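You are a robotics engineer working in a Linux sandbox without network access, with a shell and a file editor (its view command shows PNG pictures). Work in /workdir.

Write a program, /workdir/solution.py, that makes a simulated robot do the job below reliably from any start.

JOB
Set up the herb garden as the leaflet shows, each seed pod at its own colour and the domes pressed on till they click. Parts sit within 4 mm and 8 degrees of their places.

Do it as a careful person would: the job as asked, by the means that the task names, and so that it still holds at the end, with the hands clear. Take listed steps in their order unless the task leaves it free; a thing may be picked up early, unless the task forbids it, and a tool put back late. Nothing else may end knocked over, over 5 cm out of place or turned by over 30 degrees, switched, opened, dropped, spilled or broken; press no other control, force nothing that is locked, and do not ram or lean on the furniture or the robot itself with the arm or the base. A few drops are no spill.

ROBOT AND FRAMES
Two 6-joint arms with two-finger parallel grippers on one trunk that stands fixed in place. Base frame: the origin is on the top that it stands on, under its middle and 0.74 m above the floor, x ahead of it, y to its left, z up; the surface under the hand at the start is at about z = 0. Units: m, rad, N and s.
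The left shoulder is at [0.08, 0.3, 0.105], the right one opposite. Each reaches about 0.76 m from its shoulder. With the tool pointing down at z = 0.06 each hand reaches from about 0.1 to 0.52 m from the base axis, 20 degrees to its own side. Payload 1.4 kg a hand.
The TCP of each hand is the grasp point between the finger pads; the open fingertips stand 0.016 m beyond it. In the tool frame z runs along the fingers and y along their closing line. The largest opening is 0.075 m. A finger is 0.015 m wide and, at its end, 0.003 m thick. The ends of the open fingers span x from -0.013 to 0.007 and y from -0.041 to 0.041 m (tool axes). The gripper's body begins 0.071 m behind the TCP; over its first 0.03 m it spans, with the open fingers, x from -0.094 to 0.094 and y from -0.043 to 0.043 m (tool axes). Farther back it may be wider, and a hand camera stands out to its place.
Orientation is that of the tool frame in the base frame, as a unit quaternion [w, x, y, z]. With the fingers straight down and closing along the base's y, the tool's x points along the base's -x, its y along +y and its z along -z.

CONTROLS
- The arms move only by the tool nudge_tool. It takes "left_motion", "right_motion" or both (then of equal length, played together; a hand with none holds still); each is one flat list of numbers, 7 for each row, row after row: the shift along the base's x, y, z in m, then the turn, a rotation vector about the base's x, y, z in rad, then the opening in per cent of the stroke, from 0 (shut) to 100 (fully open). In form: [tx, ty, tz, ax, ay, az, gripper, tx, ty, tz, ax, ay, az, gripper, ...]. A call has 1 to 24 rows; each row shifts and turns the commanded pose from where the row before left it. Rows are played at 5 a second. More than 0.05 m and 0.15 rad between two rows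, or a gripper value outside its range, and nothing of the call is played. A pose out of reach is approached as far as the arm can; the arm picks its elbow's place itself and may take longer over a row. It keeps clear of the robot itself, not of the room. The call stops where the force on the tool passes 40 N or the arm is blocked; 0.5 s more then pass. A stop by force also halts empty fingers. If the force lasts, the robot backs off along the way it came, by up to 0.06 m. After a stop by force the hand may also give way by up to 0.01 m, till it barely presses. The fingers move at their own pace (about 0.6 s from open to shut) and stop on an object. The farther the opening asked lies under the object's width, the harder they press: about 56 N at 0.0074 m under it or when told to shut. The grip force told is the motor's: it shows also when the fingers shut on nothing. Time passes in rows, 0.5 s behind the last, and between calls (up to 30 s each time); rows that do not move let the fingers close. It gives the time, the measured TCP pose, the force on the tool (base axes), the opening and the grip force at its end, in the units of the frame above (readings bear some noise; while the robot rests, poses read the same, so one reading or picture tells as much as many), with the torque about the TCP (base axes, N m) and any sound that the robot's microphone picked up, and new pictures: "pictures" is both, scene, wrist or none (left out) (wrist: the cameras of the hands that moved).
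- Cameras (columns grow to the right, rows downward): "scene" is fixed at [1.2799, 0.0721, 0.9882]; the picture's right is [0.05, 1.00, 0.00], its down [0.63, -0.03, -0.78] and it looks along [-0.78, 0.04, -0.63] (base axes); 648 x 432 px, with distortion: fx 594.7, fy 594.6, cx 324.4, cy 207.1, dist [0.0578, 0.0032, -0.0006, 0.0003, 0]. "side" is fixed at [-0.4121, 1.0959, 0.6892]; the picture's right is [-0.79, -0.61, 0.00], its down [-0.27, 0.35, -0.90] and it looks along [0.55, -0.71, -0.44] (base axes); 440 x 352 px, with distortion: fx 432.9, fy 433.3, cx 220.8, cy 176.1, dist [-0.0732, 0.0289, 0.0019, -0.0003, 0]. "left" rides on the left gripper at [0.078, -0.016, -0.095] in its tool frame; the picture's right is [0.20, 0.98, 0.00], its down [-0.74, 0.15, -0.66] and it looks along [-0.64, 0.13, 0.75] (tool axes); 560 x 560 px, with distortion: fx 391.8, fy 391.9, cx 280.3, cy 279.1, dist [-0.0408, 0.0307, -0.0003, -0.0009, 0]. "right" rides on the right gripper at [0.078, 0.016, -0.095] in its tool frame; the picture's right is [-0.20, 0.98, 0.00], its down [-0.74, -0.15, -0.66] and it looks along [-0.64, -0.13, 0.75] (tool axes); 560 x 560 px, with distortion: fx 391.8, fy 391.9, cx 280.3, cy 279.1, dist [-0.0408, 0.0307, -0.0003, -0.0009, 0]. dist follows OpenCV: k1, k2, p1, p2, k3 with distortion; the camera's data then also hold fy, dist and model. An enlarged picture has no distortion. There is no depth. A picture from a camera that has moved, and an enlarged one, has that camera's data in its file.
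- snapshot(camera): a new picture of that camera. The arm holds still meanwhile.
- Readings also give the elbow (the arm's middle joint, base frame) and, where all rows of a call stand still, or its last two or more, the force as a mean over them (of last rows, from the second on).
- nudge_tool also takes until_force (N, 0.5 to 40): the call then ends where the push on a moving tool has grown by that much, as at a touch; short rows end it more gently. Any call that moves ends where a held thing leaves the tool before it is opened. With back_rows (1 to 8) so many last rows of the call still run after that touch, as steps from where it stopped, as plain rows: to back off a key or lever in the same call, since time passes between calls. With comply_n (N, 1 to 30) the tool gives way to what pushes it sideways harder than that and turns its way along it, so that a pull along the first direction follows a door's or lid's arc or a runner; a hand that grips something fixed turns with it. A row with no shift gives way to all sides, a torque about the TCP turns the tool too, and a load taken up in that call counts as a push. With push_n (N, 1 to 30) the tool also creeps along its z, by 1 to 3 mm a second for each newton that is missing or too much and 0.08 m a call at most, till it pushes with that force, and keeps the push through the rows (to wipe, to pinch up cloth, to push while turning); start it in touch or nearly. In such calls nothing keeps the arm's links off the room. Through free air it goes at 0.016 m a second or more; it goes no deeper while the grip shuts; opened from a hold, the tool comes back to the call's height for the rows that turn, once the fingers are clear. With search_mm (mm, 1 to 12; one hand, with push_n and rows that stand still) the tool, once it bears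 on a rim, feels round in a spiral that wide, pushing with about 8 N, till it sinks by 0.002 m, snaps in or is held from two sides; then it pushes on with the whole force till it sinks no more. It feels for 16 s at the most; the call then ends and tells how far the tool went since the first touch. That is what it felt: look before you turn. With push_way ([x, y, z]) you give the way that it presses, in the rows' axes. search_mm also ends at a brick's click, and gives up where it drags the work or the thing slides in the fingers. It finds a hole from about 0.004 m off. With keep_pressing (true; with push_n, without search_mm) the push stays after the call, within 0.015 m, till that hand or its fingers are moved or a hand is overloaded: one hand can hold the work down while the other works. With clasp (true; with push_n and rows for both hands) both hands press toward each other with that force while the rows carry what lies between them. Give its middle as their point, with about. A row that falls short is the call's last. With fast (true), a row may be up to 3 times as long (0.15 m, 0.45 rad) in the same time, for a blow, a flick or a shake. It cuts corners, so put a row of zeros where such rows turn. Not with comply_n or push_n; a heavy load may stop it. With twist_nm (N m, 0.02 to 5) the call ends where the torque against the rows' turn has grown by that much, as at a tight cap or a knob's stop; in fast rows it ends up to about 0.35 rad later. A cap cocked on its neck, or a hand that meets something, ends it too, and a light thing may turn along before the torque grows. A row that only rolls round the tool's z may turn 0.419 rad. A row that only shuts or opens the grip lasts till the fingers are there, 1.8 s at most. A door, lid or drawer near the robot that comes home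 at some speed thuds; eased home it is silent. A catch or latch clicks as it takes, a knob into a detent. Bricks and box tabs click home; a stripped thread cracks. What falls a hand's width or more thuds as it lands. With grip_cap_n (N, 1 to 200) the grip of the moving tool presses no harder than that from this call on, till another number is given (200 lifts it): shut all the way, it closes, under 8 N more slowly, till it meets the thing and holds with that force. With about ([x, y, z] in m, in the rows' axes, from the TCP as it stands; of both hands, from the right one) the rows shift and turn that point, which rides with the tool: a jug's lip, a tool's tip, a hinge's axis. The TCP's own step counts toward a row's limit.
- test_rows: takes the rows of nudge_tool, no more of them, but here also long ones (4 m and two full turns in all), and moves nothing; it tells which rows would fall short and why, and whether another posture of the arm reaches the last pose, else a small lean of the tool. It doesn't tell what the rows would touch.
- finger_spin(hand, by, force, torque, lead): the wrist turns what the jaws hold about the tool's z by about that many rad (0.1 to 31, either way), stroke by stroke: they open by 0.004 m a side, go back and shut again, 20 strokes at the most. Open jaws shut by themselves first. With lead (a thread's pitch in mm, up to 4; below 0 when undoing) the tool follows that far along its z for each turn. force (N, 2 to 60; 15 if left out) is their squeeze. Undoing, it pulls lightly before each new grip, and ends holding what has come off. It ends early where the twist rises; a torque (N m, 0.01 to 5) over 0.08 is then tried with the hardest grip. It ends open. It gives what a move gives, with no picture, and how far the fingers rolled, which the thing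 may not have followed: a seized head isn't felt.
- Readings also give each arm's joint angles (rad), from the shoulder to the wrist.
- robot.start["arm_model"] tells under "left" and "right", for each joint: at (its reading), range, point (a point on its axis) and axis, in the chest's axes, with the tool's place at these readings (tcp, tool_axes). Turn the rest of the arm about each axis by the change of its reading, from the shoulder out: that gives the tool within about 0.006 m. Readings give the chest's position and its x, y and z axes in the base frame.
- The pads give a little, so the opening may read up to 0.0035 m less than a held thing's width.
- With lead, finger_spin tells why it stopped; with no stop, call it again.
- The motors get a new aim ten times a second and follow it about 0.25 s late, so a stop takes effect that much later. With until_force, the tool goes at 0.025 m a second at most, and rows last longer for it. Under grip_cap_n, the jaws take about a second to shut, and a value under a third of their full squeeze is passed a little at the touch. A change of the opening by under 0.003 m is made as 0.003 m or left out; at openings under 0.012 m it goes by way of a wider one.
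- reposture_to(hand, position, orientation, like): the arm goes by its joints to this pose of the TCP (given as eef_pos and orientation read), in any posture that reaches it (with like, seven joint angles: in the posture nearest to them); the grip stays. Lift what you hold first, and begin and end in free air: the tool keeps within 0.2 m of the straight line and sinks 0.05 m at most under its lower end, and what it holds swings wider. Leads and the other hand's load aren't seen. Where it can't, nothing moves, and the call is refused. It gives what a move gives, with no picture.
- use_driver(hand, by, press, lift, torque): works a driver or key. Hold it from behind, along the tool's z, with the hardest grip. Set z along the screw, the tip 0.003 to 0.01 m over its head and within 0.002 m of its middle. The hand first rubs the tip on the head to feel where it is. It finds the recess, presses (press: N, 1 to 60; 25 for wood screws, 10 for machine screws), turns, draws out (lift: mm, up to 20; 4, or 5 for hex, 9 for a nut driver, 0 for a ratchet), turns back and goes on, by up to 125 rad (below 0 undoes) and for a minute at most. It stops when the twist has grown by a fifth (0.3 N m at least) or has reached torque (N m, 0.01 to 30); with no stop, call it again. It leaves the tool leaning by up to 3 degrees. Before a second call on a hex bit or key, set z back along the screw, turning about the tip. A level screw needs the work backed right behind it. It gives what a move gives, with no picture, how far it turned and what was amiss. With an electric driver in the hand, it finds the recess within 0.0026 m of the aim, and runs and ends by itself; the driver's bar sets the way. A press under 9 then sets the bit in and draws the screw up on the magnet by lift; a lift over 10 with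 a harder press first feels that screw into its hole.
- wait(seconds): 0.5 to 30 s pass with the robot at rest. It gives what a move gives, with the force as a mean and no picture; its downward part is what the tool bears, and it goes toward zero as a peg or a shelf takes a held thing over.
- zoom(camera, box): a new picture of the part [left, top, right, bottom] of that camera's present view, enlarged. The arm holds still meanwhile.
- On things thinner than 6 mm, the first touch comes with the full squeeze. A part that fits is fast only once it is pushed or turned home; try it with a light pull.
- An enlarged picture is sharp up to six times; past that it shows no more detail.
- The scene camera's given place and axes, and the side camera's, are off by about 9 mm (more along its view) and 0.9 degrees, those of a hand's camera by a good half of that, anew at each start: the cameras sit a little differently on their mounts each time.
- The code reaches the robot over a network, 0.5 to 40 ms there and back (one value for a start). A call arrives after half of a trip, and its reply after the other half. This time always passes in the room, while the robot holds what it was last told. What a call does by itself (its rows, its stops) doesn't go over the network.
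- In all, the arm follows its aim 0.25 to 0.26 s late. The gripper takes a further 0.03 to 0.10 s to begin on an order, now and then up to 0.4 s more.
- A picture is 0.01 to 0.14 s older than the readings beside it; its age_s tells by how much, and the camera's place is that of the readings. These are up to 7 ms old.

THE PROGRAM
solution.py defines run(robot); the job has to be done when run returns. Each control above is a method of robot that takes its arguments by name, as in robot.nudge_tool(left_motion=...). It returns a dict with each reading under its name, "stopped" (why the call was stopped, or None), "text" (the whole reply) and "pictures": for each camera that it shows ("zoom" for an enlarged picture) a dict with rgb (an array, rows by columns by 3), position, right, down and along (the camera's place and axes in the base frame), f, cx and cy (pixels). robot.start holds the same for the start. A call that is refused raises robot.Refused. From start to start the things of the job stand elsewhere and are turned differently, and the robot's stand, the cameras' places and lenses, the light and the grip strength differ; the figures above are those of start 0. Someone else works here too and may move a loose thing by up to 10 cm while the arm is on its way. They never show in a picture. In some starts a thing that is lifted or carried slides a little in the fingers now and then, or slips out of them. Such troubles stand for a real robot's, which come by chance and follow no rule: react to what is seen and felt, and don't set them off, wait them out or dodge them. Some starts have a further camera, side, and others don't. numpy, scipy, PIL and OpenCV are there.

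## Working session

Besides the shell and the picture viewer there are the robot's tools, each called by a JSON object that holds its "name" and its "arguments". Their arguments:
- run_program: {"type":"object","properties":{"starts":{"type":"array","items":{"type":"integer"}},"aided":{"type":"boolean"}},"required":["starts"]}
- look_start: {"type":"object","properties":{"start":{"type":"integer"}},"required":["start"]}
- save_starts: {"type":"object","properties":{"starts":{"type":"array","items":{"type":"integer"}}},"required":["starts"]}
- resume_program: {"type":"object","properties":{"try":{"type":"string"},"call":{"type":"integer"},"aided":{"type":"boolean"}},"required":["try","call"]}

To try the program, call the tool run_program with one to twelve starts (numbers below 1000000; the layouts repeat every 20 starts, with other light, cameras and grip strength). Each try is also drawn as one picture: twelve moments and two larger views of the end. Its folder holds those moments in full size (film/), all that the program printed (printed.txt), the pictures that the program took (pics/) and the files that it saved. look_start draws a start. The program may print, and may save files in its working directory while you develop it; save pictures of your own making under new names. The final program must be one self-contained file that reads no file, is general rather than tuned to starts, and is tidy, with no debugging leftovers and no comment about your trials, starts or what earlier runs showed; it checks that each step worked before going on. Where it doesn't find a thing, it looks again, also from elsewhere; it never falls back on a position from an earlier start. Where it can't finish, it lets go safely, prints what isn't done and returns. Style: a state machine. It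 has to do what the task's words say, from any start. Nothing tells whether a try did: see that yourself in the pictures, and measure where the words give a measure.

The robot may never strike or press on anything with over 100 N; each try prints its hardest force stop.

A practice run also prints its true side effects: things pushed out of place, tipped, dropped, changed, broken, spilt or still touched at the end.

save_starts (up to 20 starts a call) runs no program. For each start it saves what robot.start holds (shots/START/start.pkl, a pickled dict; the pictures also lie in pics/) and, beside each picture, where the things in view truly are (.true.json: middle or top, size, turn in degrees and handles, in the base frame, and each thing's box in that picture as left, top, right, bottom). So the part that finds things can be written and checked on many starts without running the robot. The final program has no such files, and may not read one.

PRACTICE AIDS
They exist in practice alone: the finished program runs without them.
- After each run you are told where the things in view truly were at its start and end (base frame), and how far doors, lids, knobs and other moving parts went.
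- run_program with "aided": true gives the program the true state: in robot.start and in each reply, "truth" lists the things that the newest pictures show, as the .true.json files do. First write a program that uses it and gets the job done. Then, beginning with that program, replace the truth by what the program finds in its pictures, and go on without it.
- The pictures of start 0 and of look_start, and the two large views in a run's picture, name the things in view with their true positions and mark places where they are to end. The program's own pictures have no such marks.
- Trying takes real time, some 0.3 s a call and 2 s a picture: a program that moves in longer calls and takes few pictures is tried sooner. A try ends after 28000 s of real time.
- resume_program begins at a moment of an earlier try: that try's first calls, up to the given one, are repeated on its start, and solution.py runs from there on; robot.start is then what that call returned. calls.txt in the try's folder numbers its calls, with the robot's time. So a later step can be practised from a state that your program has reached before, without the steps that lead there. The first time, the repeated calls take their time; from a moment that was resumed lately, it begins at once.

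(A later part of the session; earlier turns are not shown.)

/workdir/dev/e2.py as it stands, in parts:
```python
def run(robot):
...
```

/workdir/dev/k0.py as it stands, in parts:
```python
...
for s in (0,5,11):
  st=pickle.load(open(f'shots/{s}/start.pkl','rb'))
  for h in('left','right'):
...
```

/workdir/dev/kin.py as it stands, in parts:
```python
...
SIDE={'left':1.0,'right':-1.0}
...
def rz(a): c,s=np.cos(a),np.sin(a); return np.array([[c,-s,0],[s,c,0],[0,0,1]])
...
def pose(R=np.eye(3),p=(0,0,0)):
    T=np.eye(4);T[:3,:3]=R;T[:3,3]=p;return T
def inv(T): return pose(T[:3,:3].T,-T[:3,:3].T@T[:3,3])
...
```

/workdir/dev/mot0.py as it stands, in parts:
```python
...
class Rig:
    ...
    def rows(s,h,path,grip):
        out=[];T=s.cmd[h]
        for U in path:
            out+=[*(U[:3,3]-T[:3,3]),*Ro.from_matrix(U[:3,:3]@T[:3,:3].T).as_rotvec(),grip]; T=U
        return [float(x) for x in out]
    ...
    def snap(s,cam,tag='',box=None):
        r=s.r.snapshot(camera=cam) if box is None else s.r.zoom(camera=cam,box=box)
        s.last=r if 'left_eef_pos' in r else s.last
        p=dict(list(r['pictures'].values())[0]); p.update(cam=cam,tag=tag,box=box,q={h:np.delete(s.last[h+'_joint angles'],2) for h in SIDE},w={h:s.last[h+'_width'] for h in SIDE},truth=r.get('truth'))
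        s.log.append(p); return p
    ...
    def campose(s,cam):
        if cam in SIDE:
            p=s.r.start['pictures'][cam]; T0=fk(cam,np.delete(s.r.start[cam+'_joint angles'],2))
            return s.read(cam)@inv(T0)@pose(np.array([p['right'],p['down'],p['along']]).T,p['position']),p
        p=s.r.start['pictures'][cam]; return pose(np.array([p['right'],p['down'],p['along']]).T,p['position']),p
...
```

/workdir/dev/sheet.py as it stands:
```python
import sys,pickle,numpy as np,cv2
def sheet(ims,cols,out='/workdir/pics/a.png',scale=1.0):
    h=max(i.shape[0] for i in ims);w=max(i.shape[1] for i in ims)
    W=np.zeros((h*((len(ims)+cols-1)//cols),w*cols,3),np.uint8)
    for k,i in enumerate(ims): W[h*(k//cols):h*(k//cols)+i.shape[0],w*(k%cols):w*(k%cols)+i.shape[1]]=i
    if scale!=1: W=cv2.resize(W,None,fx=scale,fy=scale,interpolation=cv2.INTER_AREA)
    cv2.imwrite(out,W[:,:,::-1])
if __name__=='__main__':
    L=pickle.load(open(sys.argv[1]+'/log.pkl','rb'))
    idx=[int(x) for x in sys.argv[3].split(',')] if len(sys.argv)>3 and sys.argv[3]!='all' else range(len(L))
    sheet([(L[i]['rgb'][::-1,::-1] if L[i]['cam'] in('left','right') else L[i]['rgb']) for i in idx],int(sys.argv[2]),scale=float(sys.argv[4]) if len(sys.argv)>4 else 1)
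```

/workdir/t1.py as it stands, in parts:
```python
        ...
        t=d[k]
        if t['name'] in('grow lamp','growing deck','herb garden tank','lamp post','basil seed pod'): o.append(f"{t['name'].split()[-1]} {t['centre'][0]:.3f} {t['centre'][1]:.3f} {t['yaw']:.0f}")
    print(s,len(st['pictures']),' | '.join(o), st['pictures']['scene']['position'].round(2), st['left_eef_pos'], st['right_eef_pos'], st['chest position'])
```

View /workdir/pics/a.png

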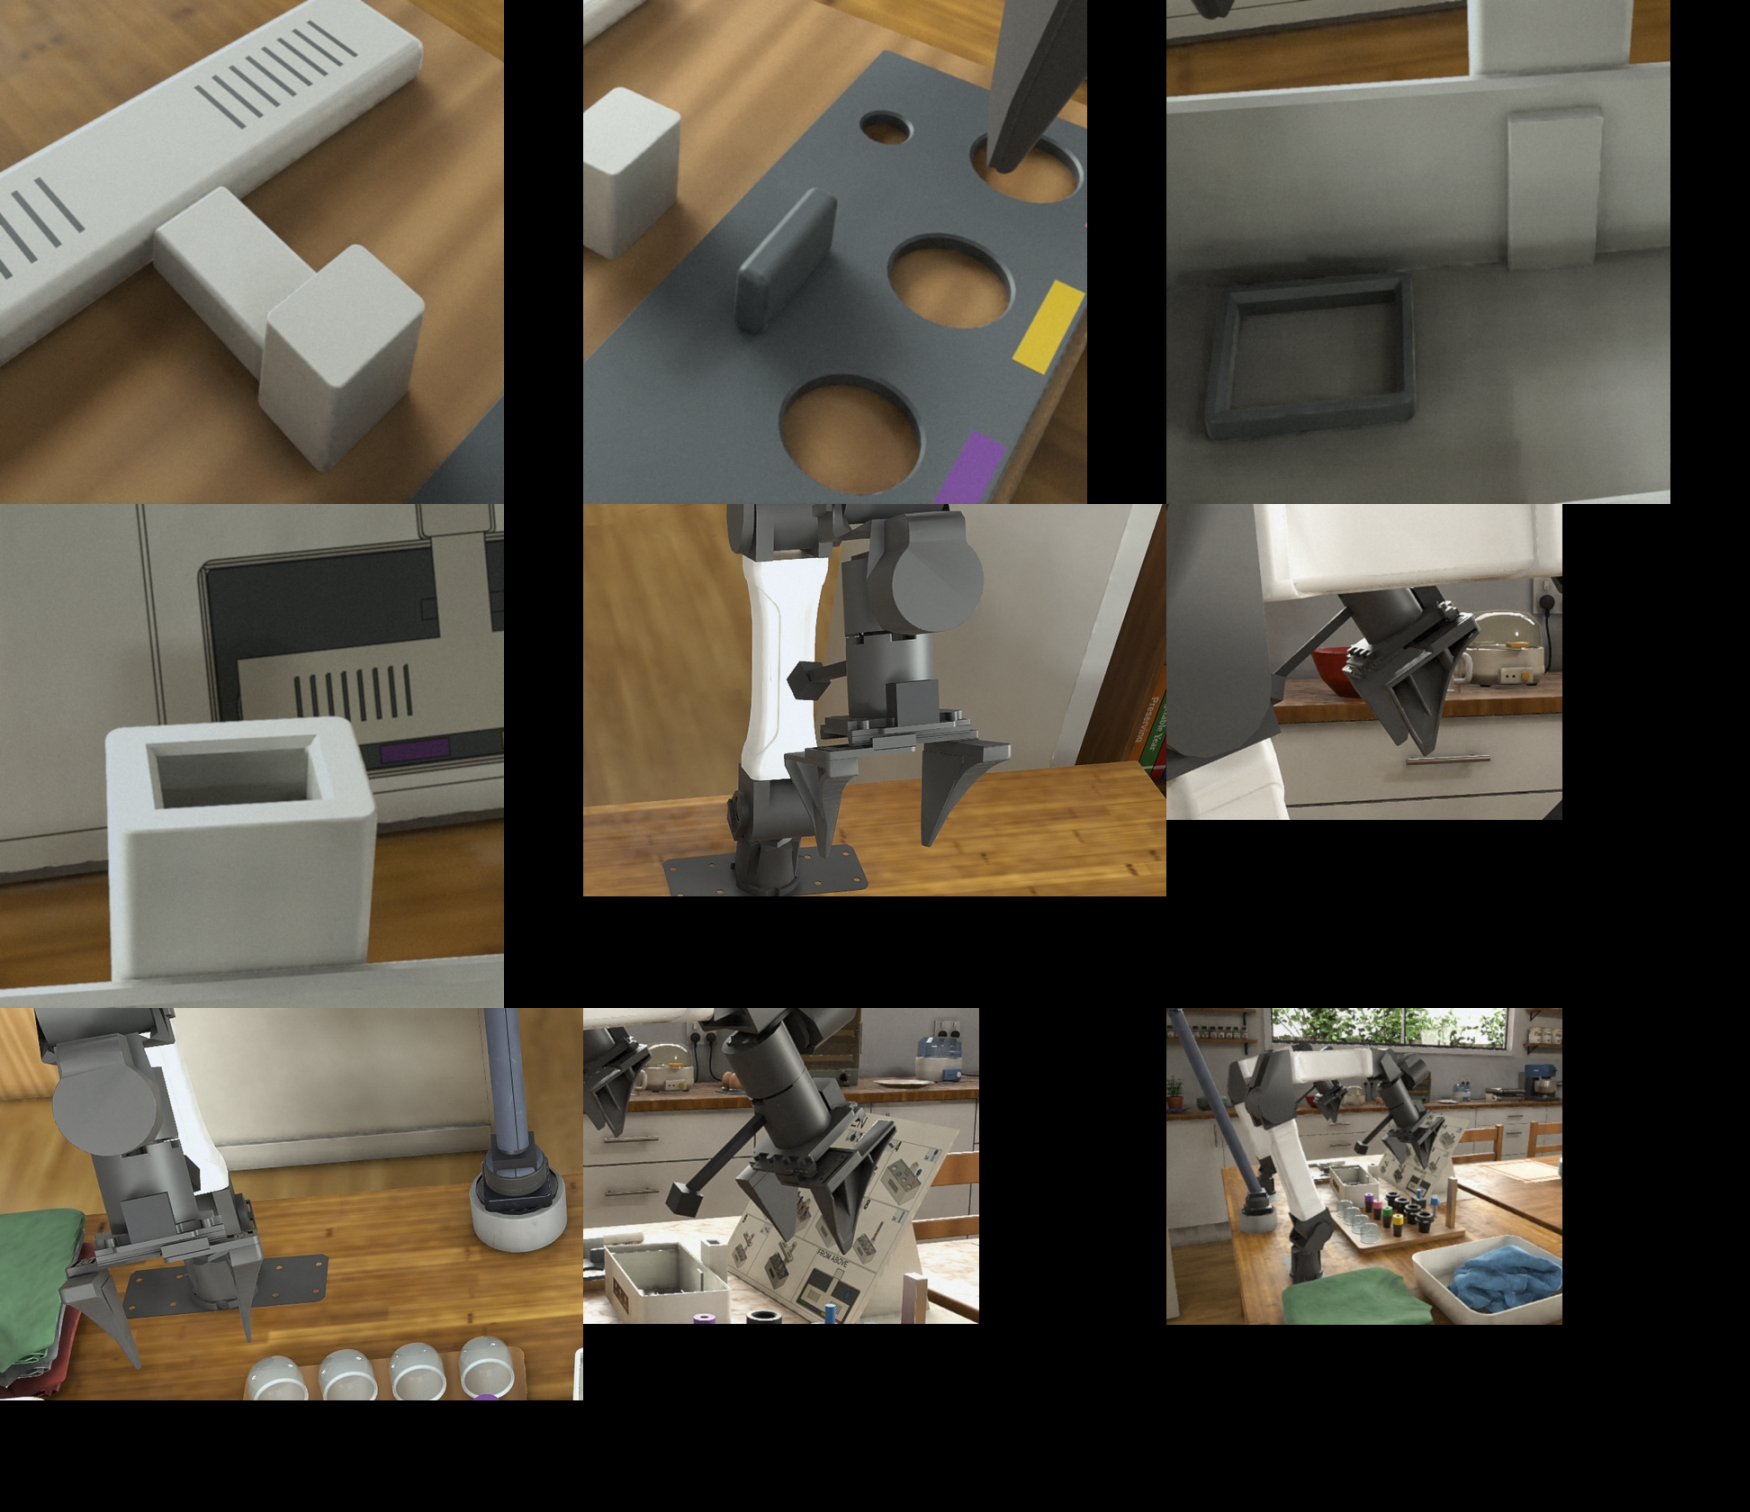

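```bash
cd /workdir; cat > dev/vis0.py <<'E'
import numpy as np, cv2
from kin import *
def unit(v):
    v=np.asarray(v,float); return v/np.maximum(np.linalg.norm(v,axis=-1,keepdims=True),1e-12)
def apply(T,P): return P@T[:3,:3].T+T[:3,3]
def twist(x): return pose(Ro.from_rotvec(x[3:6]).as_matrix(),x[:3])
def untwist(T): return np.r_[T[:3,3],Ro.from_matrix(T[:3,:3]).as_rotvec()]
from scipy.spatial import ConvexHull
def hull(points,shrink=0.0):
    e=np.unique(ConvexHull(points).equations.round(7),axis=0); e[:,3]+=shrink; return e
class Shape:
    def __init__(s,gap=0.002): s.gap=gap; s.rows=[]; s.cones=[]; s.hulls=[]; s.n=0
    def add(s,C,T,A,B,rho,w,crease):
        n=len(C); s.n+=1
        s.rows.append(np.column_stack([C,np.broadcast_to(T,(n,3)),np.broadcast_to(A,(n,3)),np.broadcast_to(B,(n,3)),np.full(n,rho),np.full(n,w),np.full(n,crease),np.full(n,s.n)]))
    def line(s,p,q,a=(0,0,1),b=None,rho=0.0,w=1.0,crease=1.0,n=None):
        p,q,a=np.array(p,float),np.array(q,float),unit(a); b=a if b is None else unit(b)
        n=n or 8
        k=(np.arange(n)[:,None]+0.5)/n
        s.add(p+(q-p)*k-rho*(a+b)/(1+a@b),unit(q-p),a,b,rho,w,crease)
    def loop(s,pts,a=(0,0,1),w=1.0,n=None):
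        for p,q in zip(pts,pts[1:]+pts[:1]): s.line(p,q,a,w=w,n=n)
    def ring(s,r,z,a=(0,1),b=None,at=(0,0),rho=0.0,w=1.0,crease=1.0,n=32):
        t=np.arange(n)*2*np.pi/n; u=np.column_stack([np.cos(t),np.sin(t),0*t]); up=np.array([0,0,1.0])
        a=unit(a); b=a if b is None else unit(b); A=u*a[0]+up*a[1]; B=u*b[0]+up*b[1]
        s.add(u*r+[at[0],at[1],z]-rho*(A+B)/(1+a@b),np.cross(up,u),A,B,rho,w,crease)
    def solid(s,pts,shrink=0.0006): s.hulls.append(hull(np.array(pts,float),shrink))
    def block(s,lo,hi,shrink=0.0006):
        s.hulls.append(np.array([[*(np.eye(3)[i]*g),-(hi[i] if g>0 else -lo[i])+shrink] for i in range(3) for g in(1,-1)]))
    def box(s,lo,hi,rho=0.0,crease=0.5,n=(8,8,8),solid=True,bottom=True,rv=None):
        E=np.eye(3); b=np.array([lo,hi],float); rv=rho if rv is None else rv
        for i in range(3):
            j,k=(i+1)%3,(i+2)%3
            for u in(0,1):
                for v in(0,1):
                    p=np.zeros(3);p[j]=b[u,j];p[k]=b[v,k];q=p.copy();m=rho if i==2 else rv;p[i]=b[0,i]+m;q[i]=b[1,i]-m
                    if i!=2 and p[2]==b[0,2] and not bottom: continue
                    s.line(p,q,E[j]*(2*u-1),E[k]*(2*v-1),rv if i==2 else rho,crease=crease,n=n[i])
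        if solid: s.block(lo,hi,0.0006+0.3*rho)
    def lathe(s,prof,at=(0,0),solid=True,n=32,ns=6):
        # prof rows: r,z,ring weight
        P=np.array(prof,float); d=unit(np.diff(P[:,:2],axis=0)); N=np.column_stack([d[:,1],-d[:,0]])
        for i in range(1,len(P)-1):
            if P[i,2]>0: s.ring(P[i,0],P[i,1],N[i-1],N[i],at,w=P[i,2],n=n)
        for i in range(len(P)-1):
            if d[i,1]>0.2:
                s.cones.append((*P[i,:2],*P[i+1,:2],*N[i],*at,ns))
                if solid:
                    t=np.arange(14)*2*np.pi/14; r0,z0=P[i,:2]
                    e=np.column_stack([N[i,0]*np.cos(t),N[i,0]*np.sin(t),np.full(14,N[i,1]),0*t]); e[:,3]=-(N[i,0]*r0*0.975+N[i,1]*z0)-e[:,:2]@at+0.0003
                    s.hulls.append(np.vstack([e,[0,0,1,-P[i+1,1]+1e-4],[0,0,-1,z0+1e-4]]))
    def edges(s,eye):
        R=np.vstack(s.rows); C,T,A,B,rho,w=R[:,:3],R[:,3:6],R[:,6:9],R[:,9:12],R[:,12:13],R[:,13]
        V=unit(eye-C); fa=(V*A).sum(1)>0.03; fb=(V*B).sum(1)>0.03; M=unit(A+B)
        S=unit(np.cross(T,V)); S*=np.sign((S*M).sum(1))[:,None]
        both=fa&fb
        P=[C+rho*np.where(both[:,None],M,S)]; W=[w*np.where(both,R[:,14],fa|fb)]; T=[T]; I=[R[:,15]]
        for k,(r0,z0,r1,z1,nr,nz,x,y,n) in enumerate(s.cones):
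            e=eye-[x,y,0]; c=(r0-nz*(e[2]-z0)/nr)/np.hypot(e[0],e[1]); u=((np.arange(n)+.5)/n)[:,None]
            for g in(1,-1):
                t=np.arctan2(e[1],e[0])+g*np.arccos(np.clip(c,-1,1))
                p=np.array([x+r0*np.cos(t),y+r0*np.sin(t),z0]);q=np.array([x+r1*np.cos(t),y+r1*np.sin(t),z1])
                P.append(p+(q-p)*u);T.append(np.tile(unit(q-p),(n,1)));W.append(np.full(n,float(abs(c)<1)*min(1,np.linalg.norm(q-p)/n/0.0015)));I.append(np.full(n,100+k))
        return np.vstack(P),np.vstack(T),np.concatenate(W),np.concatenate(I)
    def hides(s,eye,P):
        if not s.hulls: return np.zeros(len(P),bool)
        H=np.vstack(s.hulls); at=np.cumsum([0]+[len(h) for h in s.hulls[:-1]])
        a=P@H[:,:3].T+H[:,3]; b=H[:,:3]@eye+H[:,3]; d=b-a; d[np.abs(d)<1e-12]=1e-12; t=-a/d
        t0=np.maximum.reduceat(np.where(d<0,t,0),at,axis=1); t1=np.minimum.reduceat(np.where(d>0,t,1),at,axis=1)
        return (np.maximum(t0,0)<np.minimum(t1,1)).any(1)
class Pic:
    def __init__(s,p):
        s.rgb=p['rgb']; s.f=np.array([p['f'],p.get('fy',p['f'])]); s.c=np.array([p['cx'],p['cy']]); s.dist=np.array(p.get('dist',np.zeros(5)),float)
        R=np.array([p['right'],p['down'],p['along']]).T; u,_,v=np.linalg.svd(R); s.T=pose(u@v,p['position'])
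        L=np.log(s.rgb.astype(np.float32)+25); L=cv2.GaussianBlur(L,(0,0),0.8)
        s.F=np.dstack([L.mean(2),1.3*(L[...,0]-L[...,2]),1.5*(L[...,1]-0.5*(L[...,0]+L[...,2]))])
        s.h,s.w=s.rgb.shape[:2]
    def project(s,X):
        z=np.maximum(X[...,2],1e-3); x=np.clip(X[...,0]/z,-1.3,1.3); y=np.clip(X[...,1]/z,-1.3,1.3); r=x*x+y*y; k1,k2,p1,p2,k3=s.dist; g=1+r*(k1+r*(k2+r*k3))
        return np.stack([x*g+2*p1*x*y+p2*(r+2*x*x),y*g+p1*(r+2*y*y)+2*p2*x*y],-1)*s.f+s.c
    def ray(s,uv):
        K=np.array([[s.f[0],0,s.c[0]],[0,s.f[1],s.c[1]],[0,0,1]]); x=cv2.undistortPoints(np.array(uv,float).reshape(-1,1,2),K,s.dist).reshape(-1,2)
        return np.column_stack([x,np.ones(len(x))])
    def profiles(s,U,N,R):
        d=np.arange(-R-1,R+2,dtype=np.float32); Tn=N[:,::-1]*[1,-1]; acc=0
        for k in(-2,0,2):
            M=(U[:,None]+k*Tn[:,None]+d[None,:,None]*N[:,None]).astype(np.float32)
            acc=acc+cv2.remap(s.F,M[...,0],M[...,1],cv2.INTER_LINEAR,borderMode=cv2.BORDER_REPLICATE)/3
        return np.linalg.norm(acc[:,2:]-acc[:,:-2],axis=2)/2
E
cat > dev/mod0.py <<'E'
from vis0 import *
PAR=dict(pod_r=12,pod_z=46,pod_r0=8,pod_dot=4.7,
 pot_rc=21,pot_rf=24,pot_zf1=44,pot_zf0=41,pot_rb1=16.5,pot_rb0=11.5,pot_ri=15.5,pot_ri2=12.5,pot_zi=55,pot_ch=1,
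 dome_r=24,dome_z=24,dome_r2=21,dome_z2=34,dome_r3=12,dome_z3=41,dome_ri=21,dome_zi=3,
 g_r=12.5,g_z=49,g_z2=66,g_rt=9.5,g_rs=8,
 pu_h=30,pu_r=5.5,pu_x=0,pu_y=0,
 tr_x0=200,tr_x1=500,tr_y0=-265,tr_y1=-5,
 t_w=57.5,t_l=133,t_h=80,t_wall=3,t_sx=71,t_sw=14.5,t_sl=19,t_ox=9,t_oy=14,t_px=0,t_py=0,t_pw=45,t_pz0=30,t_pz1=52,t_cx=20,t_cy=55,t_cw=20,t_cl=25,t_cz=12,t_fl=3,t_rv=5,
 d_w=53,d_l=128.5,d_t=4,d_hx=-15,d_hy1=30,d_hy2=90,d_hr=18,d_gx=30,d_gy=-90,d_gr=9.5,d_fx=25,d_ft=4,d_fl=20,d_lx0=-50,d_lx1=-40,d_ll=17,
 l_bw=14,l_bl=19,l_nw=12,l_nh=18,l_x0=-111,l_x1=-65,l_h=16,l_z0=0,l_s0=45,l_s1=7,l_sx=-88,l_sw=13)
def models(par):
    p={k:v/1000 for k,v in par.items()}; p=type('P',(),p); M={}
    s=M['pod']=Shape(); s.lathe([(0,0,0),(p.pod_r0,0,1),(p.pod_r,p.pod_z,1),(p.pod_r,.064,1),(0,.064,0)]); s.ring(p.pod_dot,.064,n=12)
    s=M['pot']=Shape(); s.lathe([(0,0,0),(p.pot_rb0,0,1),(p.pot_rb1,p.pot_zf0,0),(p.pot_rf,p.pot_zf0,1),(p.pot_rf,p.pot_zf1,.5),(p.pot_rc,p.pot_zf1,.5),(p.pot_rc,.058-p.pot_ch,.5),(p.pot_rc-p.pot_ch,.058,.5),(p.pot_ri,.058,.5),(0,.058,0)])
    s=M['dome']=Shape(); s.lathe([(0,0,0),(p.dome_r,0,1),(p.dome_r,p.dome_z,0),(p.dome_r2,p.dome_z2,0),(p.dome_r3,p.dome_z3,0),(0,.042,0)],solid=False); s.ring(p.dome_ri,p.dome_zi)
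    s=M['gauge']=Shape(); s.lathe([(0,0,0),(p.g_rs,0,1),(p.g_rs,p.g_z,0),(p.g_r,p.g_z,1),(p.g_r,p.g_z2,0),(p.g_rt,.069,1),(0,.069,0)])
    s=M['pump']=Shape(); s.box((-.015,-.02,0),(.015,.02,p.pu_h),.001); s.lathe([(0,p.pu_h,0),(p.pu_r,p.pu_h,1),(p.pu_r,.054,1),(0,.054,0)],at=(p.pu_x,p.pu_y),n=12)
    s=M['post']=Shape(); s.box((-.007,-.012,0),(.007,.012,.145),.001,n=(4,6,20))
    s=M['tray']=Shape(); s.box((p.tr_x0,p.tr_y0,0),(p.tr_x1,p.tr_y1,.016),0,n=(30,30,1),rv=.012,bottom=False)
    s=M['tank']=Shape(); w,l,h,t=p.t_w,p.t_l,p.t_h,p.t_wall
    s.box((-w,-l,0),(w,l,h),0,n=(16,36,10),solid=False,rv=p.t_rv,crease=.5)
    for g in(1,-1):
        s.block((min(g*w,g*(w-t)),-l+.003,0),(max(g*w,g*(w-t)),l-.003,h)); s.block((-w+.003,min(g*l,g*(l-t)),0),(w-.003,max(g*l,g*(l-t)),h))
        s.line((g*(w-t),-l+.008,h),(g*(w-t),l-.008,h),(0,0,1),(-g,0,0),n=36,w=.5); s.line((-w+.008,g*(l-t),h),(w-.008,g*(l-t),h),(0,0,1),(0,-g,0),n=16,w=.5)
    s.box((p.t_sx-p.t_sw,-p.t_sl,0),(p.t_sx+p.t_sw,p.t_sl,.105),.002)
    s.loop([(p.t_sx+a*p.t_ox,b*p.t_oy,.105) for a,b in((1,1),(1,-1),(-1,-1),(-1,1))],n=6)
    s.loop([(-w,p.t_py+a*p.t_pw,z) for a,z in((1,p.t_pz0),(-1,p.t_pz0),(-1,p.t_pz1),(1,p.t_pz1))],(-1,0,0),n=10)
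    s.box((p.t_cx-p.t_cw,p.t_cy-p.t_cl,p.t_fl),(p.t_cx+p.t_cw,p.t_cy+p.t_cl,p.t_cz),0,n=(8,8,2))
    s=M['deck']=Shape(); s.box((-p.d_w,-p.d_l,0),(p.d_w,p.d_l,p.d_t),0,n=(16,36,1),rv=.001)
    for y in(p.d_hy2,p.d_hy1,-p.d_hy1,-p.d_hy2):
        s.ring(p.d_hr,p.d_t,at=(p.d_hx,y),n=24); s.loop([(p.d_lx0,y-p.d_ll,p.d_t),(p.d_lx1,y-p.d_ll,p.d_t),(p.d_lx1,y+p.d_ll,p.d_t),(p.d_lx0,y+p.d_ll,p.d_t)],n=5)
    s.ring(p.d_gr,p.d_t,at=(p.d_gx,p.d_gy),n=16); s.box((p.d_fx-p.d_ft,-p.d_fl,p.d_t),(p.d_fx+p.d_ft,p.d_fl,.028),.002,n=(2,8,5))
    s=M['lamp']=Shape(); s.box((-p.l_bw,-p.l_bl,0),(p.l_bw,p.l_bl,.034),.002); s.box((p.l_x1,-p.l_nw,0),(-p.l_bw,p.l_nw,p.l_nh),.002); s.box((p.l_x0,-.118,p.l_z0),(p.l_x1,.118,p.l_h),.003,n=(8,36,3))
    return M
E
cat > dev/fit0.py <<'E'
import sys;sys.path.insert(0,'/workdir/dev')
from mod0 import *
import pickle,json,glob
from sheet import sheet
from scipy.optimize import least_squares
np.set_printoptions(precision=4,suppress=True,linewidth=170)
def world(start):
    d={}
    for f in glob.glob(f'/workdir/shots/{start%20}/pics/*.true.json'):
        for t in json.load(open(f))['things']: d[t['name']]=t
    W=[('tray',np.eye(4))]
    for n,k,off in(('tank','herb garden tank',-.014),('deck','growing deck',0),('lamp','grow lamp',.0485)):
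        t=d[k];R=rz(np.radians(t['yaw']+90)); W.append((n,pose(R,np.r_[t['centre'][:2],t['foot_top_z'][0]]+R@[off,0,0])))
    for y in(-.042,-.104,-.166,-.228): W+=[('pot',pose(p=(.385,y,.004))),('pod',pose(p=(.309,y,.004))),('dome',pose(p=(.235,y,.016)))]
    W+=[('pump',pose(p=(.463,-.06,.016))),('gauge',pose(p=(.463,-.15,.004))),('post',pose(p=(.463,-.228,.004)))]
    return W
def visible(pic,C,M,W,mask=None):
    out=[]
    for n,T in W:
        eye=apply(inv(T),C[:3,3]); P,Tn,w,I=M[n].edges(eye); X=apply(inv(C)@T,P); U=pic.project(X)
        ok=(w>0)&(X[:,2]>.03)&(U>4).all(1)&(U<[pic.w-5,pic.h-5]).all(1)
        Pw=apply(T,P)
        for m,S in W:
            i=np.flatnonzero(ok)
            if len(i): ok[i[M[m].hides(apply(inv(S),C[:3,3]),apply(inv(S),Pw[i]))]]=False
        D=pic.project(apply(inv(C)@T,P+1e-4*Tn))-U; N=unit(D[:,::-1]*[1,-1])
        if mask is not None:
            i=np.flatnonzero(ok); ok[i[mask[U[i,1].astype(int),U[i,0].astype(int)]]]=False
        i=np.flatnonzero(ok); out.append((i,U[i],N[i],w[i]))
    return out
def draw(pic,V,flip=False,scale=1):
    im=cv2.resize(pic.rgb,None,fx=scale,fy=scale,interpolation=cv2.INTER_CUBIC)
    for i,U,N,w in V:
        for u,n in zip((U+.5)*scale-.5,N):
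            t=n[::-1]*[1,-1]*2; cv2.line(im,tuple(((u-t)*16).round().astype(int)),tuple(((u+t)*16).round().astype(int)),(255,0,0),1,cv2.LINE_AA,4)
    return im[::-1,::-1] if flip else im
def loadpic(f):
    p=json.load(open(f[:-4]+'.json')); p['rgb']=cv2.imread(f)[:,:,::-1].copy(); return p
if __name__=='__main__':
    M=models(PAR); L=pickle.load(open('runs/005_start11/log.pkl','rb')); W=world(11); ims=[]
    for k in(0,2,4,7,9,15):
        pic=Pic(L[k]); ims.append(draw(pic,visible(pic,pic.T,M,W),True))
    sheet(ims,3)
E
python3 dev/fit0.py
```

```text
(no output)
```

View /workdir/pics/a.png

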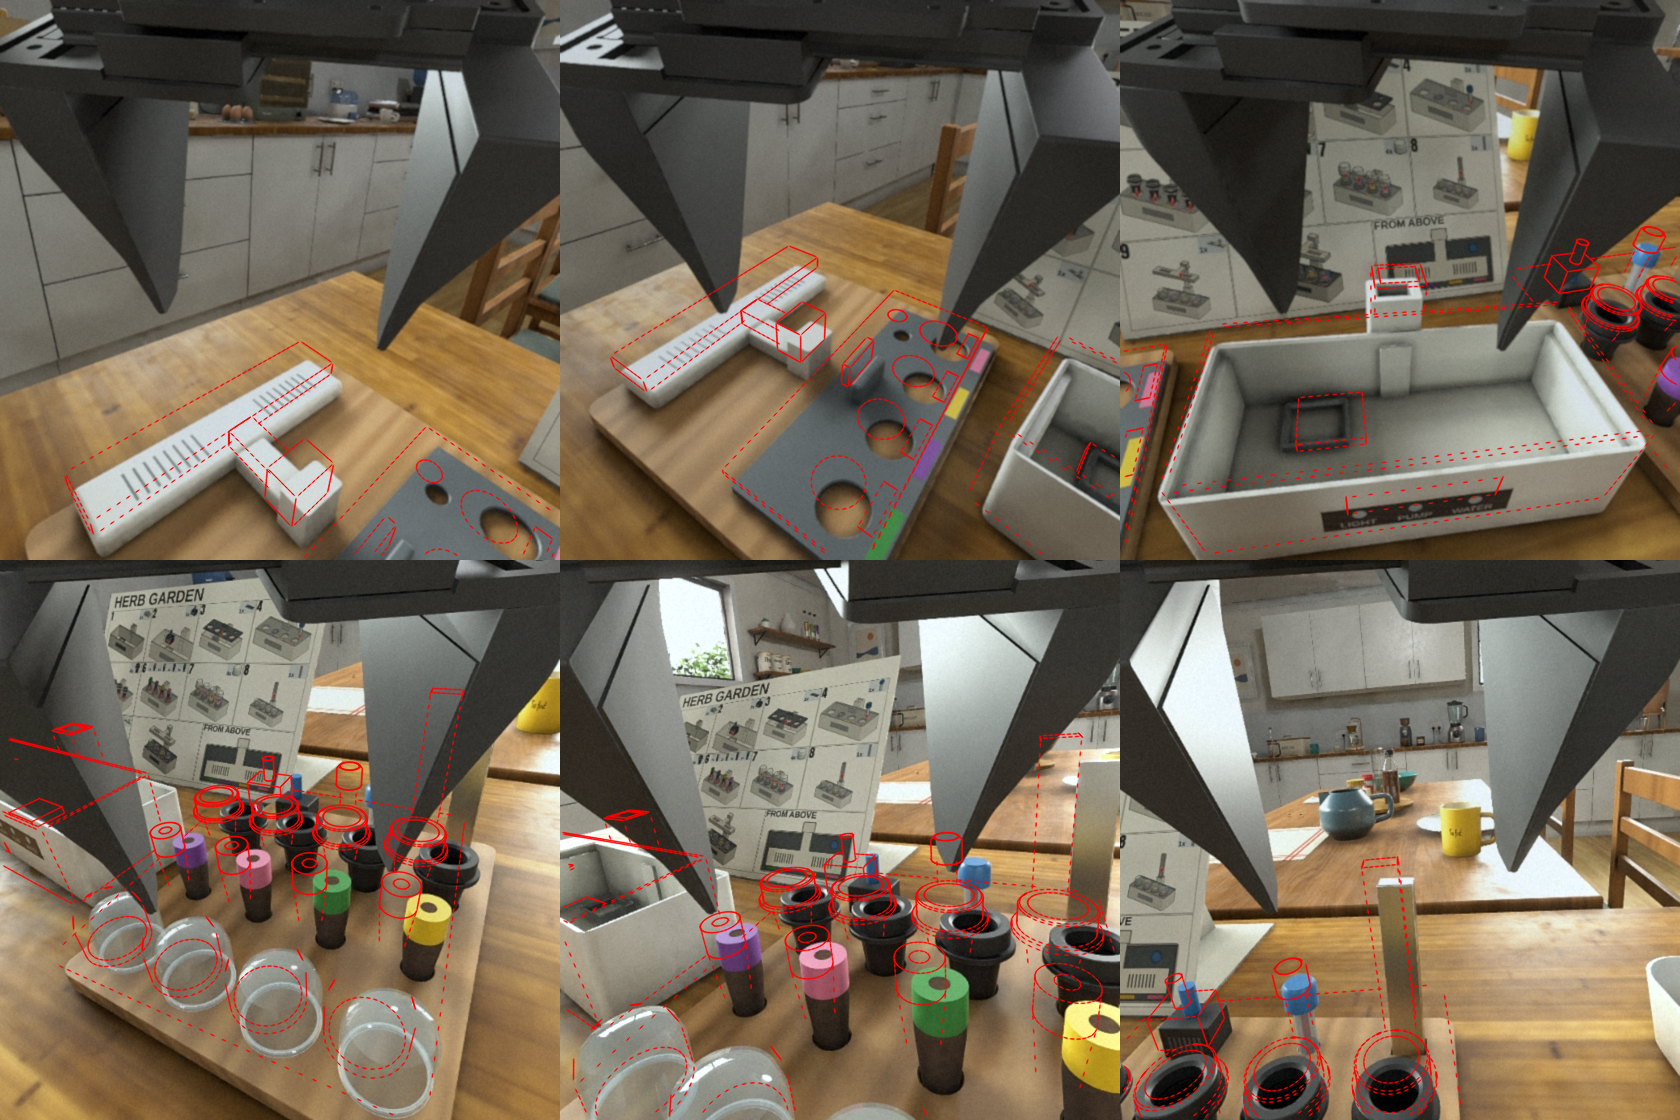

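```bash
cd /workdir; cat > dev/fit1.py <<'E'
from fit0 import *
def omaps(pic,blur=2.0):
    gx=cv2.Sobel(pic.F,cv2.CV_32F,1,0)/8; gy=cv2.Sobel(pic.F,cv2.CV_32F,0,1)/8
    xx,xy,yy=(gx*gx).sum(2),(gx*gy).sum(2),(gy*gy).sum(2); out=[]
    for k in range(12):
        c,s=np.cos(k*np.pi/12),np.sin(k*np.pi/12)
        a=np.sqrt(np.maximum(c*c*xx+2*c*s*xy+s*s*yy,0)); b=np.sqrt(np.maximum(s*s*xx-2*c*s*xy+c*c*yy,0))
        g=np.maximum(a-1.5*b,0); g=g/(g+.04); out.append(cv2.GaussianBlur(cv2.dilate(g,np.ones((3,3))),(0,0),blur))
    return np.array(out)
def coarse(pic,C,M,W,R=45,mask=None):
    O=omaps(pic); best=(-1,)
    for roll in np.radians([-3,-1.5,0,1.5,3]):
      for dz in(-.008,0,.008):
        C1=C@pose(rz(roll),(0,0,dz)); V=visible(pic,C1,M,W,mask); U=np.vstack([v[1] for v in V]);N=np.vstack([v[2] for v in V]);w=np.concatenate([v[3] for v in V])
        b=np.round(np.arctan2(N[:,1],N[:,0])/np.pi*12).astype(int)%12
        d=np.arange(-R,R+1,2); X=np.clip(U[:,0,None,None].round().astype(int)+d[None,None,:],0,pic.w-1);Y=np.clip(U[:,1,None,None].round().astype(int)+d[None,:,None],0,pic.h-1)
        S=np.tensordot(w,O[b[:,None,None],Y,X],1)/w.sum(); j,i=np.unravel_index(S.argmax(),S.shape)
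        if S.max()>best[0]: best=(S.max(),C1@twist([0,0,0,d[j]/pic.f[0],-d[i]/pic.f[0],0]))
    return best[1]
def match(pic,V,R):
    out=[]
    for i,U,N,w in V:
        if not len(i): out.append((i,U,N,w)); continue
        G=pic.profiles(U,N,R); d=np.arange(-R,R+1)
        pk=(G[:,1:-1]>=G[:,2:])&(G[:,1:-1]>G[:,:-2]); S=pk*(G/(G+.04))[:,1:-1]*np.exp(-.5*(d[1:-1]/(R*.6))**2)
        k=S.argmax(1)+1; r=np.arange(len(k)); a,b,c=G[r,k-1],G[r,k],G[r,k+1]; o=d[k]+np.clip(.5*(a-c)/np.minimum(a-2*b+c,-1e-9),-.5,.5)
        ok=(S.max(1)>0)&(b>.012); out.append((i[ok],(U+N*o[:,None])[ok],N[ok],(w*b/(b+.04))[ok]))
    return out
def resid(pic,C,M,W,Q):
    r=[]
    for (n,T),(i,U,N,w) in zip(W,Q):
        if len(i):
            P=M[n].edges(apply(inv(T),C[:3,3]))[0][i]; r.append(((pic.project(apply(inv(C)@T,P))-U)*N).sum(1))
    return np.concatenate(r) if r else np.zeros(0)
def refine(pic,C,M,W,Rs=(10,7,5,4,3),mask=None):
    for R in Rs:
        Q=match(pic,visible(pic,C,M,W,mask),R); w=np.concatenate([q[3] for q in Q])
        r=resid(pic,C,M,W,Q); J=np.array([(resid(pic,C@twist(e*1e-5),M,W,Q)-r)/1e-5 for e in np.eye(6)]).T; x=np.zeros(6)
        for it in range(8):
            ww=w/(1+((r+J@x)/(R*.25))**2); x=-np.linalg.solve((J.T*ww)@J+np.diag([1/.01**2]*3+[1/.05**2]*3),(J.T*ww)@r)
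        C=C@twist(x)
    return C
def fmask(p):
    if p.get('cam') not in SIDE: return None
    m=np.zeros((560,560),np.uint8); cv2.fillPoly(m,[np.array([(0,350),(165,180),(200,230),(215,560),(0,560)]),np.array([(560,330),(400,195),(365,230),(350,560),(560,560)]),np.array([(0,430),(560,430),(560,560),(0,560)])],1)
    if p['box'] is not None:
        k=p['f']/391.8; m=cv2.warpAffine(m,np.array([[k,0,p['cx']-k*280.3],[0,k,p['cy']-k*279.1]]),p['rgb'].shape[1::-1])
    return m>0
if __name__=='__main__':
    M=models(PAR); views=[]
    for run in('005_start11','003_start11'):
        for k,p in enumerate(pickle.load(open(f'runs/{run}/log.pkl','rb'))):
            if p['tag']=='gripper' or p['cam']=='side' or (run[:3]=='003' and k==3): continue
            pic=Pic(p);W=world(11);mask=fmask(p)
            if p['box'] is None: C=refine(pic,coarse(pic,pic.T,M,W,mask=mask),M,W,mask=mask); views.append(dict(ps=[p],C=C,start=11)); print(run,k,p['cam'],untwist(inv(pic.T)@C)*[1e3,1e3,1e3,57.3,57.3,57.3])
            else: views[-1]['ps'].append(p)
    for s in range(20):
        p=pickle.load(open(f'shots/{s}/start.pkl','rb'))['pictures']['scene']; pic=Pic(p); W=world(s)
        C=refine(pic,coarse(pic,pic.T,M,W,24),M,W,(5,4,3,3)); views.append(dict(ps=[p],C=C,start=s)); print(s,untwist(inv(pic.T)@C)*[1e3,1e3,1e3,57.3,57.3,57.3])
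        if s==13: views[-1]['ps']+=[loadpic(f'runs/002_start13/pics/00{i}_zoom.png') for i in(7,8)]
    pickle.dump(views,open('dev/views.pkl','wb'))
E
cat > dev/fit2.py <<'E'
from fit1 import *
import os
views=pickle.load(open('dev/views.pkl','rb'))
par=dict(PAR)
if os.path.exists('dev/par.json'): par.update({k:v for k,v in json.load(open('dev/par.json')).items() if k in par})
for a in sys.argv[2:]:
    k,v=a.split('='); par[k]=float(v)
keys=list(par); starts=sorted({v['start'] for v in views}); Ws=pickle.load(open('dev/Ws.pkl','rb')) if os.path.exists('dev/Ws.pkl') else {}
for s in starts: Ws.setdefault(s,world(s))
pics=[[(Pic(p),fmask(p)) for p in v['ps']] for v in views]
pre=dict(pod='pod',pot='pot',dome='dome',g='gauge',pu='pump',tr='tray',t='tank',d='deck',l='lamp',po='post')
for R in eval(sys.argv[1]):
    M=models(par); Ms={k:models({**par,k:par[k]+.01})[pre[k.split('_')[0]]] for k in keys}
    n=len(keys)+9*len(starts)+6*len(views); rows=[]
    for vi,v in enumerate(views):
        W=Ws[v['start']];C=v['C']; si=len(keys)+9*starts.index(v['start']); ci=len(keys)+9*len(starts)+6*vi
        for pic,mask in pics[vi]:
            RR=max(3,int(R*(2 if pic.f[0]>800 else 1 if v['ps'][0].get('cam') in SIDE else .5)))
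            Q=match(pic,visible(pic,C,M,W,mask),RR)
            for oi,(o,q) in enumerate(zip(W,Q)):
                if not len(q[0]): continue
                r=resid(pic,C,M,[o],[q]); J={}
                for j,e in enumerate(np.eye(6)): J[ci+j]=(resid(pic,C@twist(e*1e-5),M,[o],[q])-r)/1e-5
                for j,k in enumerate(keys):
                    if pre[k.split('_')[0]]==o[0]: J[j]=(resid(pic,C,{o[0]:Ms[k]},[o],[q])-r)/.01
                if oi in(1,2,3):
                    for j,e in enumerate(np.eye(6)[[0,1,5]]): J[si+3*(oi-1)+j]=(resid(pic,C,M,[(o[0],o[1]@twist(e*1e-5))],[q])-r)/1e-5
                rows.append((np.array(list(J)),np.array(list(J.values())).T,r,q[3],RR))
    x=np.zeros(n); x0=np.zeros(n); sg=np.r_[np.full(len(keys),3.),[.0004,.0004,.005]*3*len(starts),([.01]*3+[.05]*3)*len(views)]
    for j,s in enumerate(starts):
        W0=world(s)
        for o in(1,2,3): x0[len(keys)+9*j+3*(o-1):][:3]=untwist(inv(Ws[s][o][1])@W0[o][1])[[0,1,5]]
    for it in range(8):
        H=np.diag(1/sg**2); g=-x0/sg**2
        for idx,J,r,w,RR in rows:
            ww=w/(1+((r+J@x[idx])/(RR*.25))**2); H[np.ix_(idx,idx)]+=(J.T*ww)@J; g[idx]+=(J.T*ww)@r
        x=-np.linalg.solve(H,g)
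    for j,k in enumerate(keys): par[k]+=x[j]
    for j,s in enumerate(starts):
        for o in(1,2,3): d=x[len(keys)+9*j+3*(o-1):][:3]; Ws[s][o]=(Ws[s][o][0],Ws[s][o][1]@twist([d[0],d[1],0,0,0,d[2]]))
    for vi,v in enumerate(views): v['C']=v['C']@twist(x[len(keys)+9*len(starts)+6*vi:][:6])
    print(R,np.median(np.abs(np.concatenate([r[2] for r in rows]))),flush=True)
print(', '.join(f'{k}={v:.1f}' for k,v in par.items()))
json.dump(par,open('dev/par.json','w')); pickle.dump(views,open('dev/views.pkl','wb')); pickle.dump(Ws,open('dev/Ws.pkl','wb'))
E
cat > dev/show.py <<'E'
from fit1 import *
views=pickle.load(open('dev/views.pkl','rb')); Ws=pickle.load(open('dev/Ws.pkl','rb')); M=models({**PAR,**json.load(open('dev/par.json'))}); ims=[]
for a in sys.argv[2:]:
    i,j=map(int,a.split('.')); v=views[i]; p=v['ps'][j]; pic=Pic(p); ims.append(draw(pic,visible(pic,v['C'],M,Ws[v['start']],fmask(p)),p.get('cam') in SIDE))
sheet(ims,int(sys.argv[1]))
E
time python3 dev/fit1.py | cut -c1-90; time python3 dev/fit2.py "(8,8,6,6,4)"; python3 dev/show.py 3 1.0 2.0 4.1 4.2 3.1 29.1
```

```text
005_start11 0 left [ 4.8132 -2.6415 -1.6803 -2.8644  0.4984 -0.1135]
005_start11 2 left [-17.2287   1.4943   1.1632  -2.1696   3.7541   1.4767]
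005_start11 4 left [-4.3511  1.1596 -5.4104 -1.9113  0.4582 -0.0314]
005_start11 7 right [-3.9365 -4.4104  7.6796 -3.1508  4.161  -2.8887]
005_start11 9 right [-4.3592 -2.8442  5.2748 -3.1019  4.3273 -2.7644]
005_start11 12 right [-4.9726 -3.227   4.7194 -3.2206  3.9362 -3.0314]
005_start11 15 right [-8.4094 -6.3447  2.3425 -4.2697  4.2677 -2.7882]
005_start11 21 scene [ 6.783  -7.7831 -4.7752  0.8497 -0.1392  0.3866]
003_start11 0 left [ 3.3856 -2.6433 -1.9949 -2.9801  0.7347 -0.0979]
003_start11 1 left [-0.2941 -9.2993  0.8274 -4.0477  1.2075  0.2956]
003_start11 2 left [-8.1875 -1.9907 -6.6026 -3.0113  0.9074  0.1499]
003_start11 4 right [-4.518  -5.6036  6.4247 -3.5047  4.1431 -2.6575]
003_start11 5 right [-5.4738 -6.8813  5.2915 -3.5569  4.0045 -2.5994]
003_start11 6 right [-2.0619 -3.0949  6.9398 -3.3007  4.0748 -2.6512]
003_start11 7 scene [ 6.7955 -7.842  -4.771   0.847  -0.1404  0.3859]
0 [ 6.6003 17.5964 -4.841   0.4476  0.1547  0.1272]
1 [ 6.8855 -5.7445  0.7103  0.5207  0.1922 -0.0298]
2 [10.6541  7.0546  2.7684  0.4629 -0.3042  0.0346]
3 [ 3.3972 12.1572 11.0098  0.0027  0.9357  0.2796]
4 [-0.5774  8.2143  9.4191  0.8317 -0.1414  0.4143]
5 [ 1.1827  1.4561 -5.2077 -0.5884 -0.553   0.0945]
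6 [ 0.9005 -3.863   5.5598  0.0369 -0.6779 -0.5181]
7 [  2.0847   7.1147 -22.4536   0.4119   0.1019  -0.1377]
8 [13.0043 -0.8651  1.0185  0.2876 -0.2291 -0.2284]
9 [-0.7806 -0.5838 13.954  -0.298   0.8456 -0.1465]
10 [10.2665 -5.6914  7.7264 -0.7678 -0.1648 -0.9721]
11 [ 5.9528 -5.398  -4.9566  0.9891 -0.0976  0.3835]
12 [12.803  -2.8754  1.7906  0.1195  0.6243  0.1177]
13 [ 6.5387  2.7222  0.0059  0.0318 -0.2448  0.4511]
14 [ 3.0154 -8.9709 -3.9519 -0.027   0.459  -0.9164]
15 [  9.8978   1.1371 -15.2046   0.669   -0.5104  -1.0451]
16 [ 3.5321 -9.4293 -5.0099 -0.0608  1.1954 -0.2319]
17 [  4.9682 -10.1294   0.02     0.0165   0.6927   0.8354]
18 [ 4.646   2.5968 11.2163  0.0116 -0.8154  0.5115]
19 [ 14.4156   2.5144 -18.423    0.0274   0.3038   0.2833]
8 0.7252926230430844
8 0.42004995048046967
6 0.35853984951972934
6 0.3427635580301287
4 0.3357749432325263
pod_r=12.6, pod_z=45.7, pod_r0=8.7, pod_dot=4.6, pot_rc=21.1, pot_rf=23.6, pot_zf1=44.6, pot_zf0=42.4, pot_rb1=17.2, pot_rb0=11.8, pot_ri=12.9, pot_ri2=12.5, pot_zi=55.0, pot_ch=0.5, dome_r=24.1, dome_z=26.6, dome_r2=20.9, dome_z2=36.6, dome_r3=14.8, dome_z3=41.5, dome_ri=21.0, dome_zi=0.7, g_r=12.5, g_z=50.4, g_z2=66.5, g_rt=10.4, g_rs=7.8, pu_h=27.9, pu_r=5.9, pu_x=0.4, pu_y=0.3, tr_x0=194.6, tr_x1=495.3, tr_y0=-262.6, tr_y1=-7.5, t_w=56.1, t_l=132.8, t_h=77.2, t_wall=0.1, t_sx=71.4, t_sw=14.5, t_sl=20.2, t_ox=8.6, t_oy=12.2, t_px=0.0, t_py=-0.9, t_pw=45.9, t_pz0=23.6, t_pz1=47.0, t_cx=23.4, t_cy=58.1, t_cw=18.1, t_cl=23.0, t_cz=10.8, t_fl=10.8, t_rv=4.1, d_w=52.8, d_l=128.3, d_t=4.9, d_hx=-16.0, d_hy1=32.1, d_hy2=96.0, d_hr=17.7, d_gx=31.1, d_gy=-85.1, d_gr=7.8, d_fx=23.0, d_ft=4.5, d_fl=21.7, d_lx0=-51.9, d_lx1=-41.7, d_ll=18.4, l_bw=13.3, l_bl=18.6, l_nw=14.5, l_nh=15.7, l_x0=-112.2, l_x1=-62.7, l_h=16.0, l_z0=1.1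, l_s0=45.0, l_s1=7.0, l_sx=-88.0, l_sw=13.0
real	0m34.941s
user	0m56.986s
sys	0m0.763s

real	0m26.477s
user	0m26.330s
sys	0m0.320s
Traceback (most recent call last):
  File "/workdir/dev/show.py", line 4, in <module>
    i,j=map(int,a.split('.')); v=views[i]; p=v['ps'][j]; pic=Pic(p); ims.append(draw(pic,visible(pic,v['C'],M,Ws[v['start']],fmask(p)),p.get('cam') in SIDE))
                                             ~~~~~~~^^^
IndexError: list index out of range
```

```bash
cd /workdir; python3 dev/show.py 3 1.0 2.0 4.1 4.2 3.1 28.1
```

```text
(no output)
```

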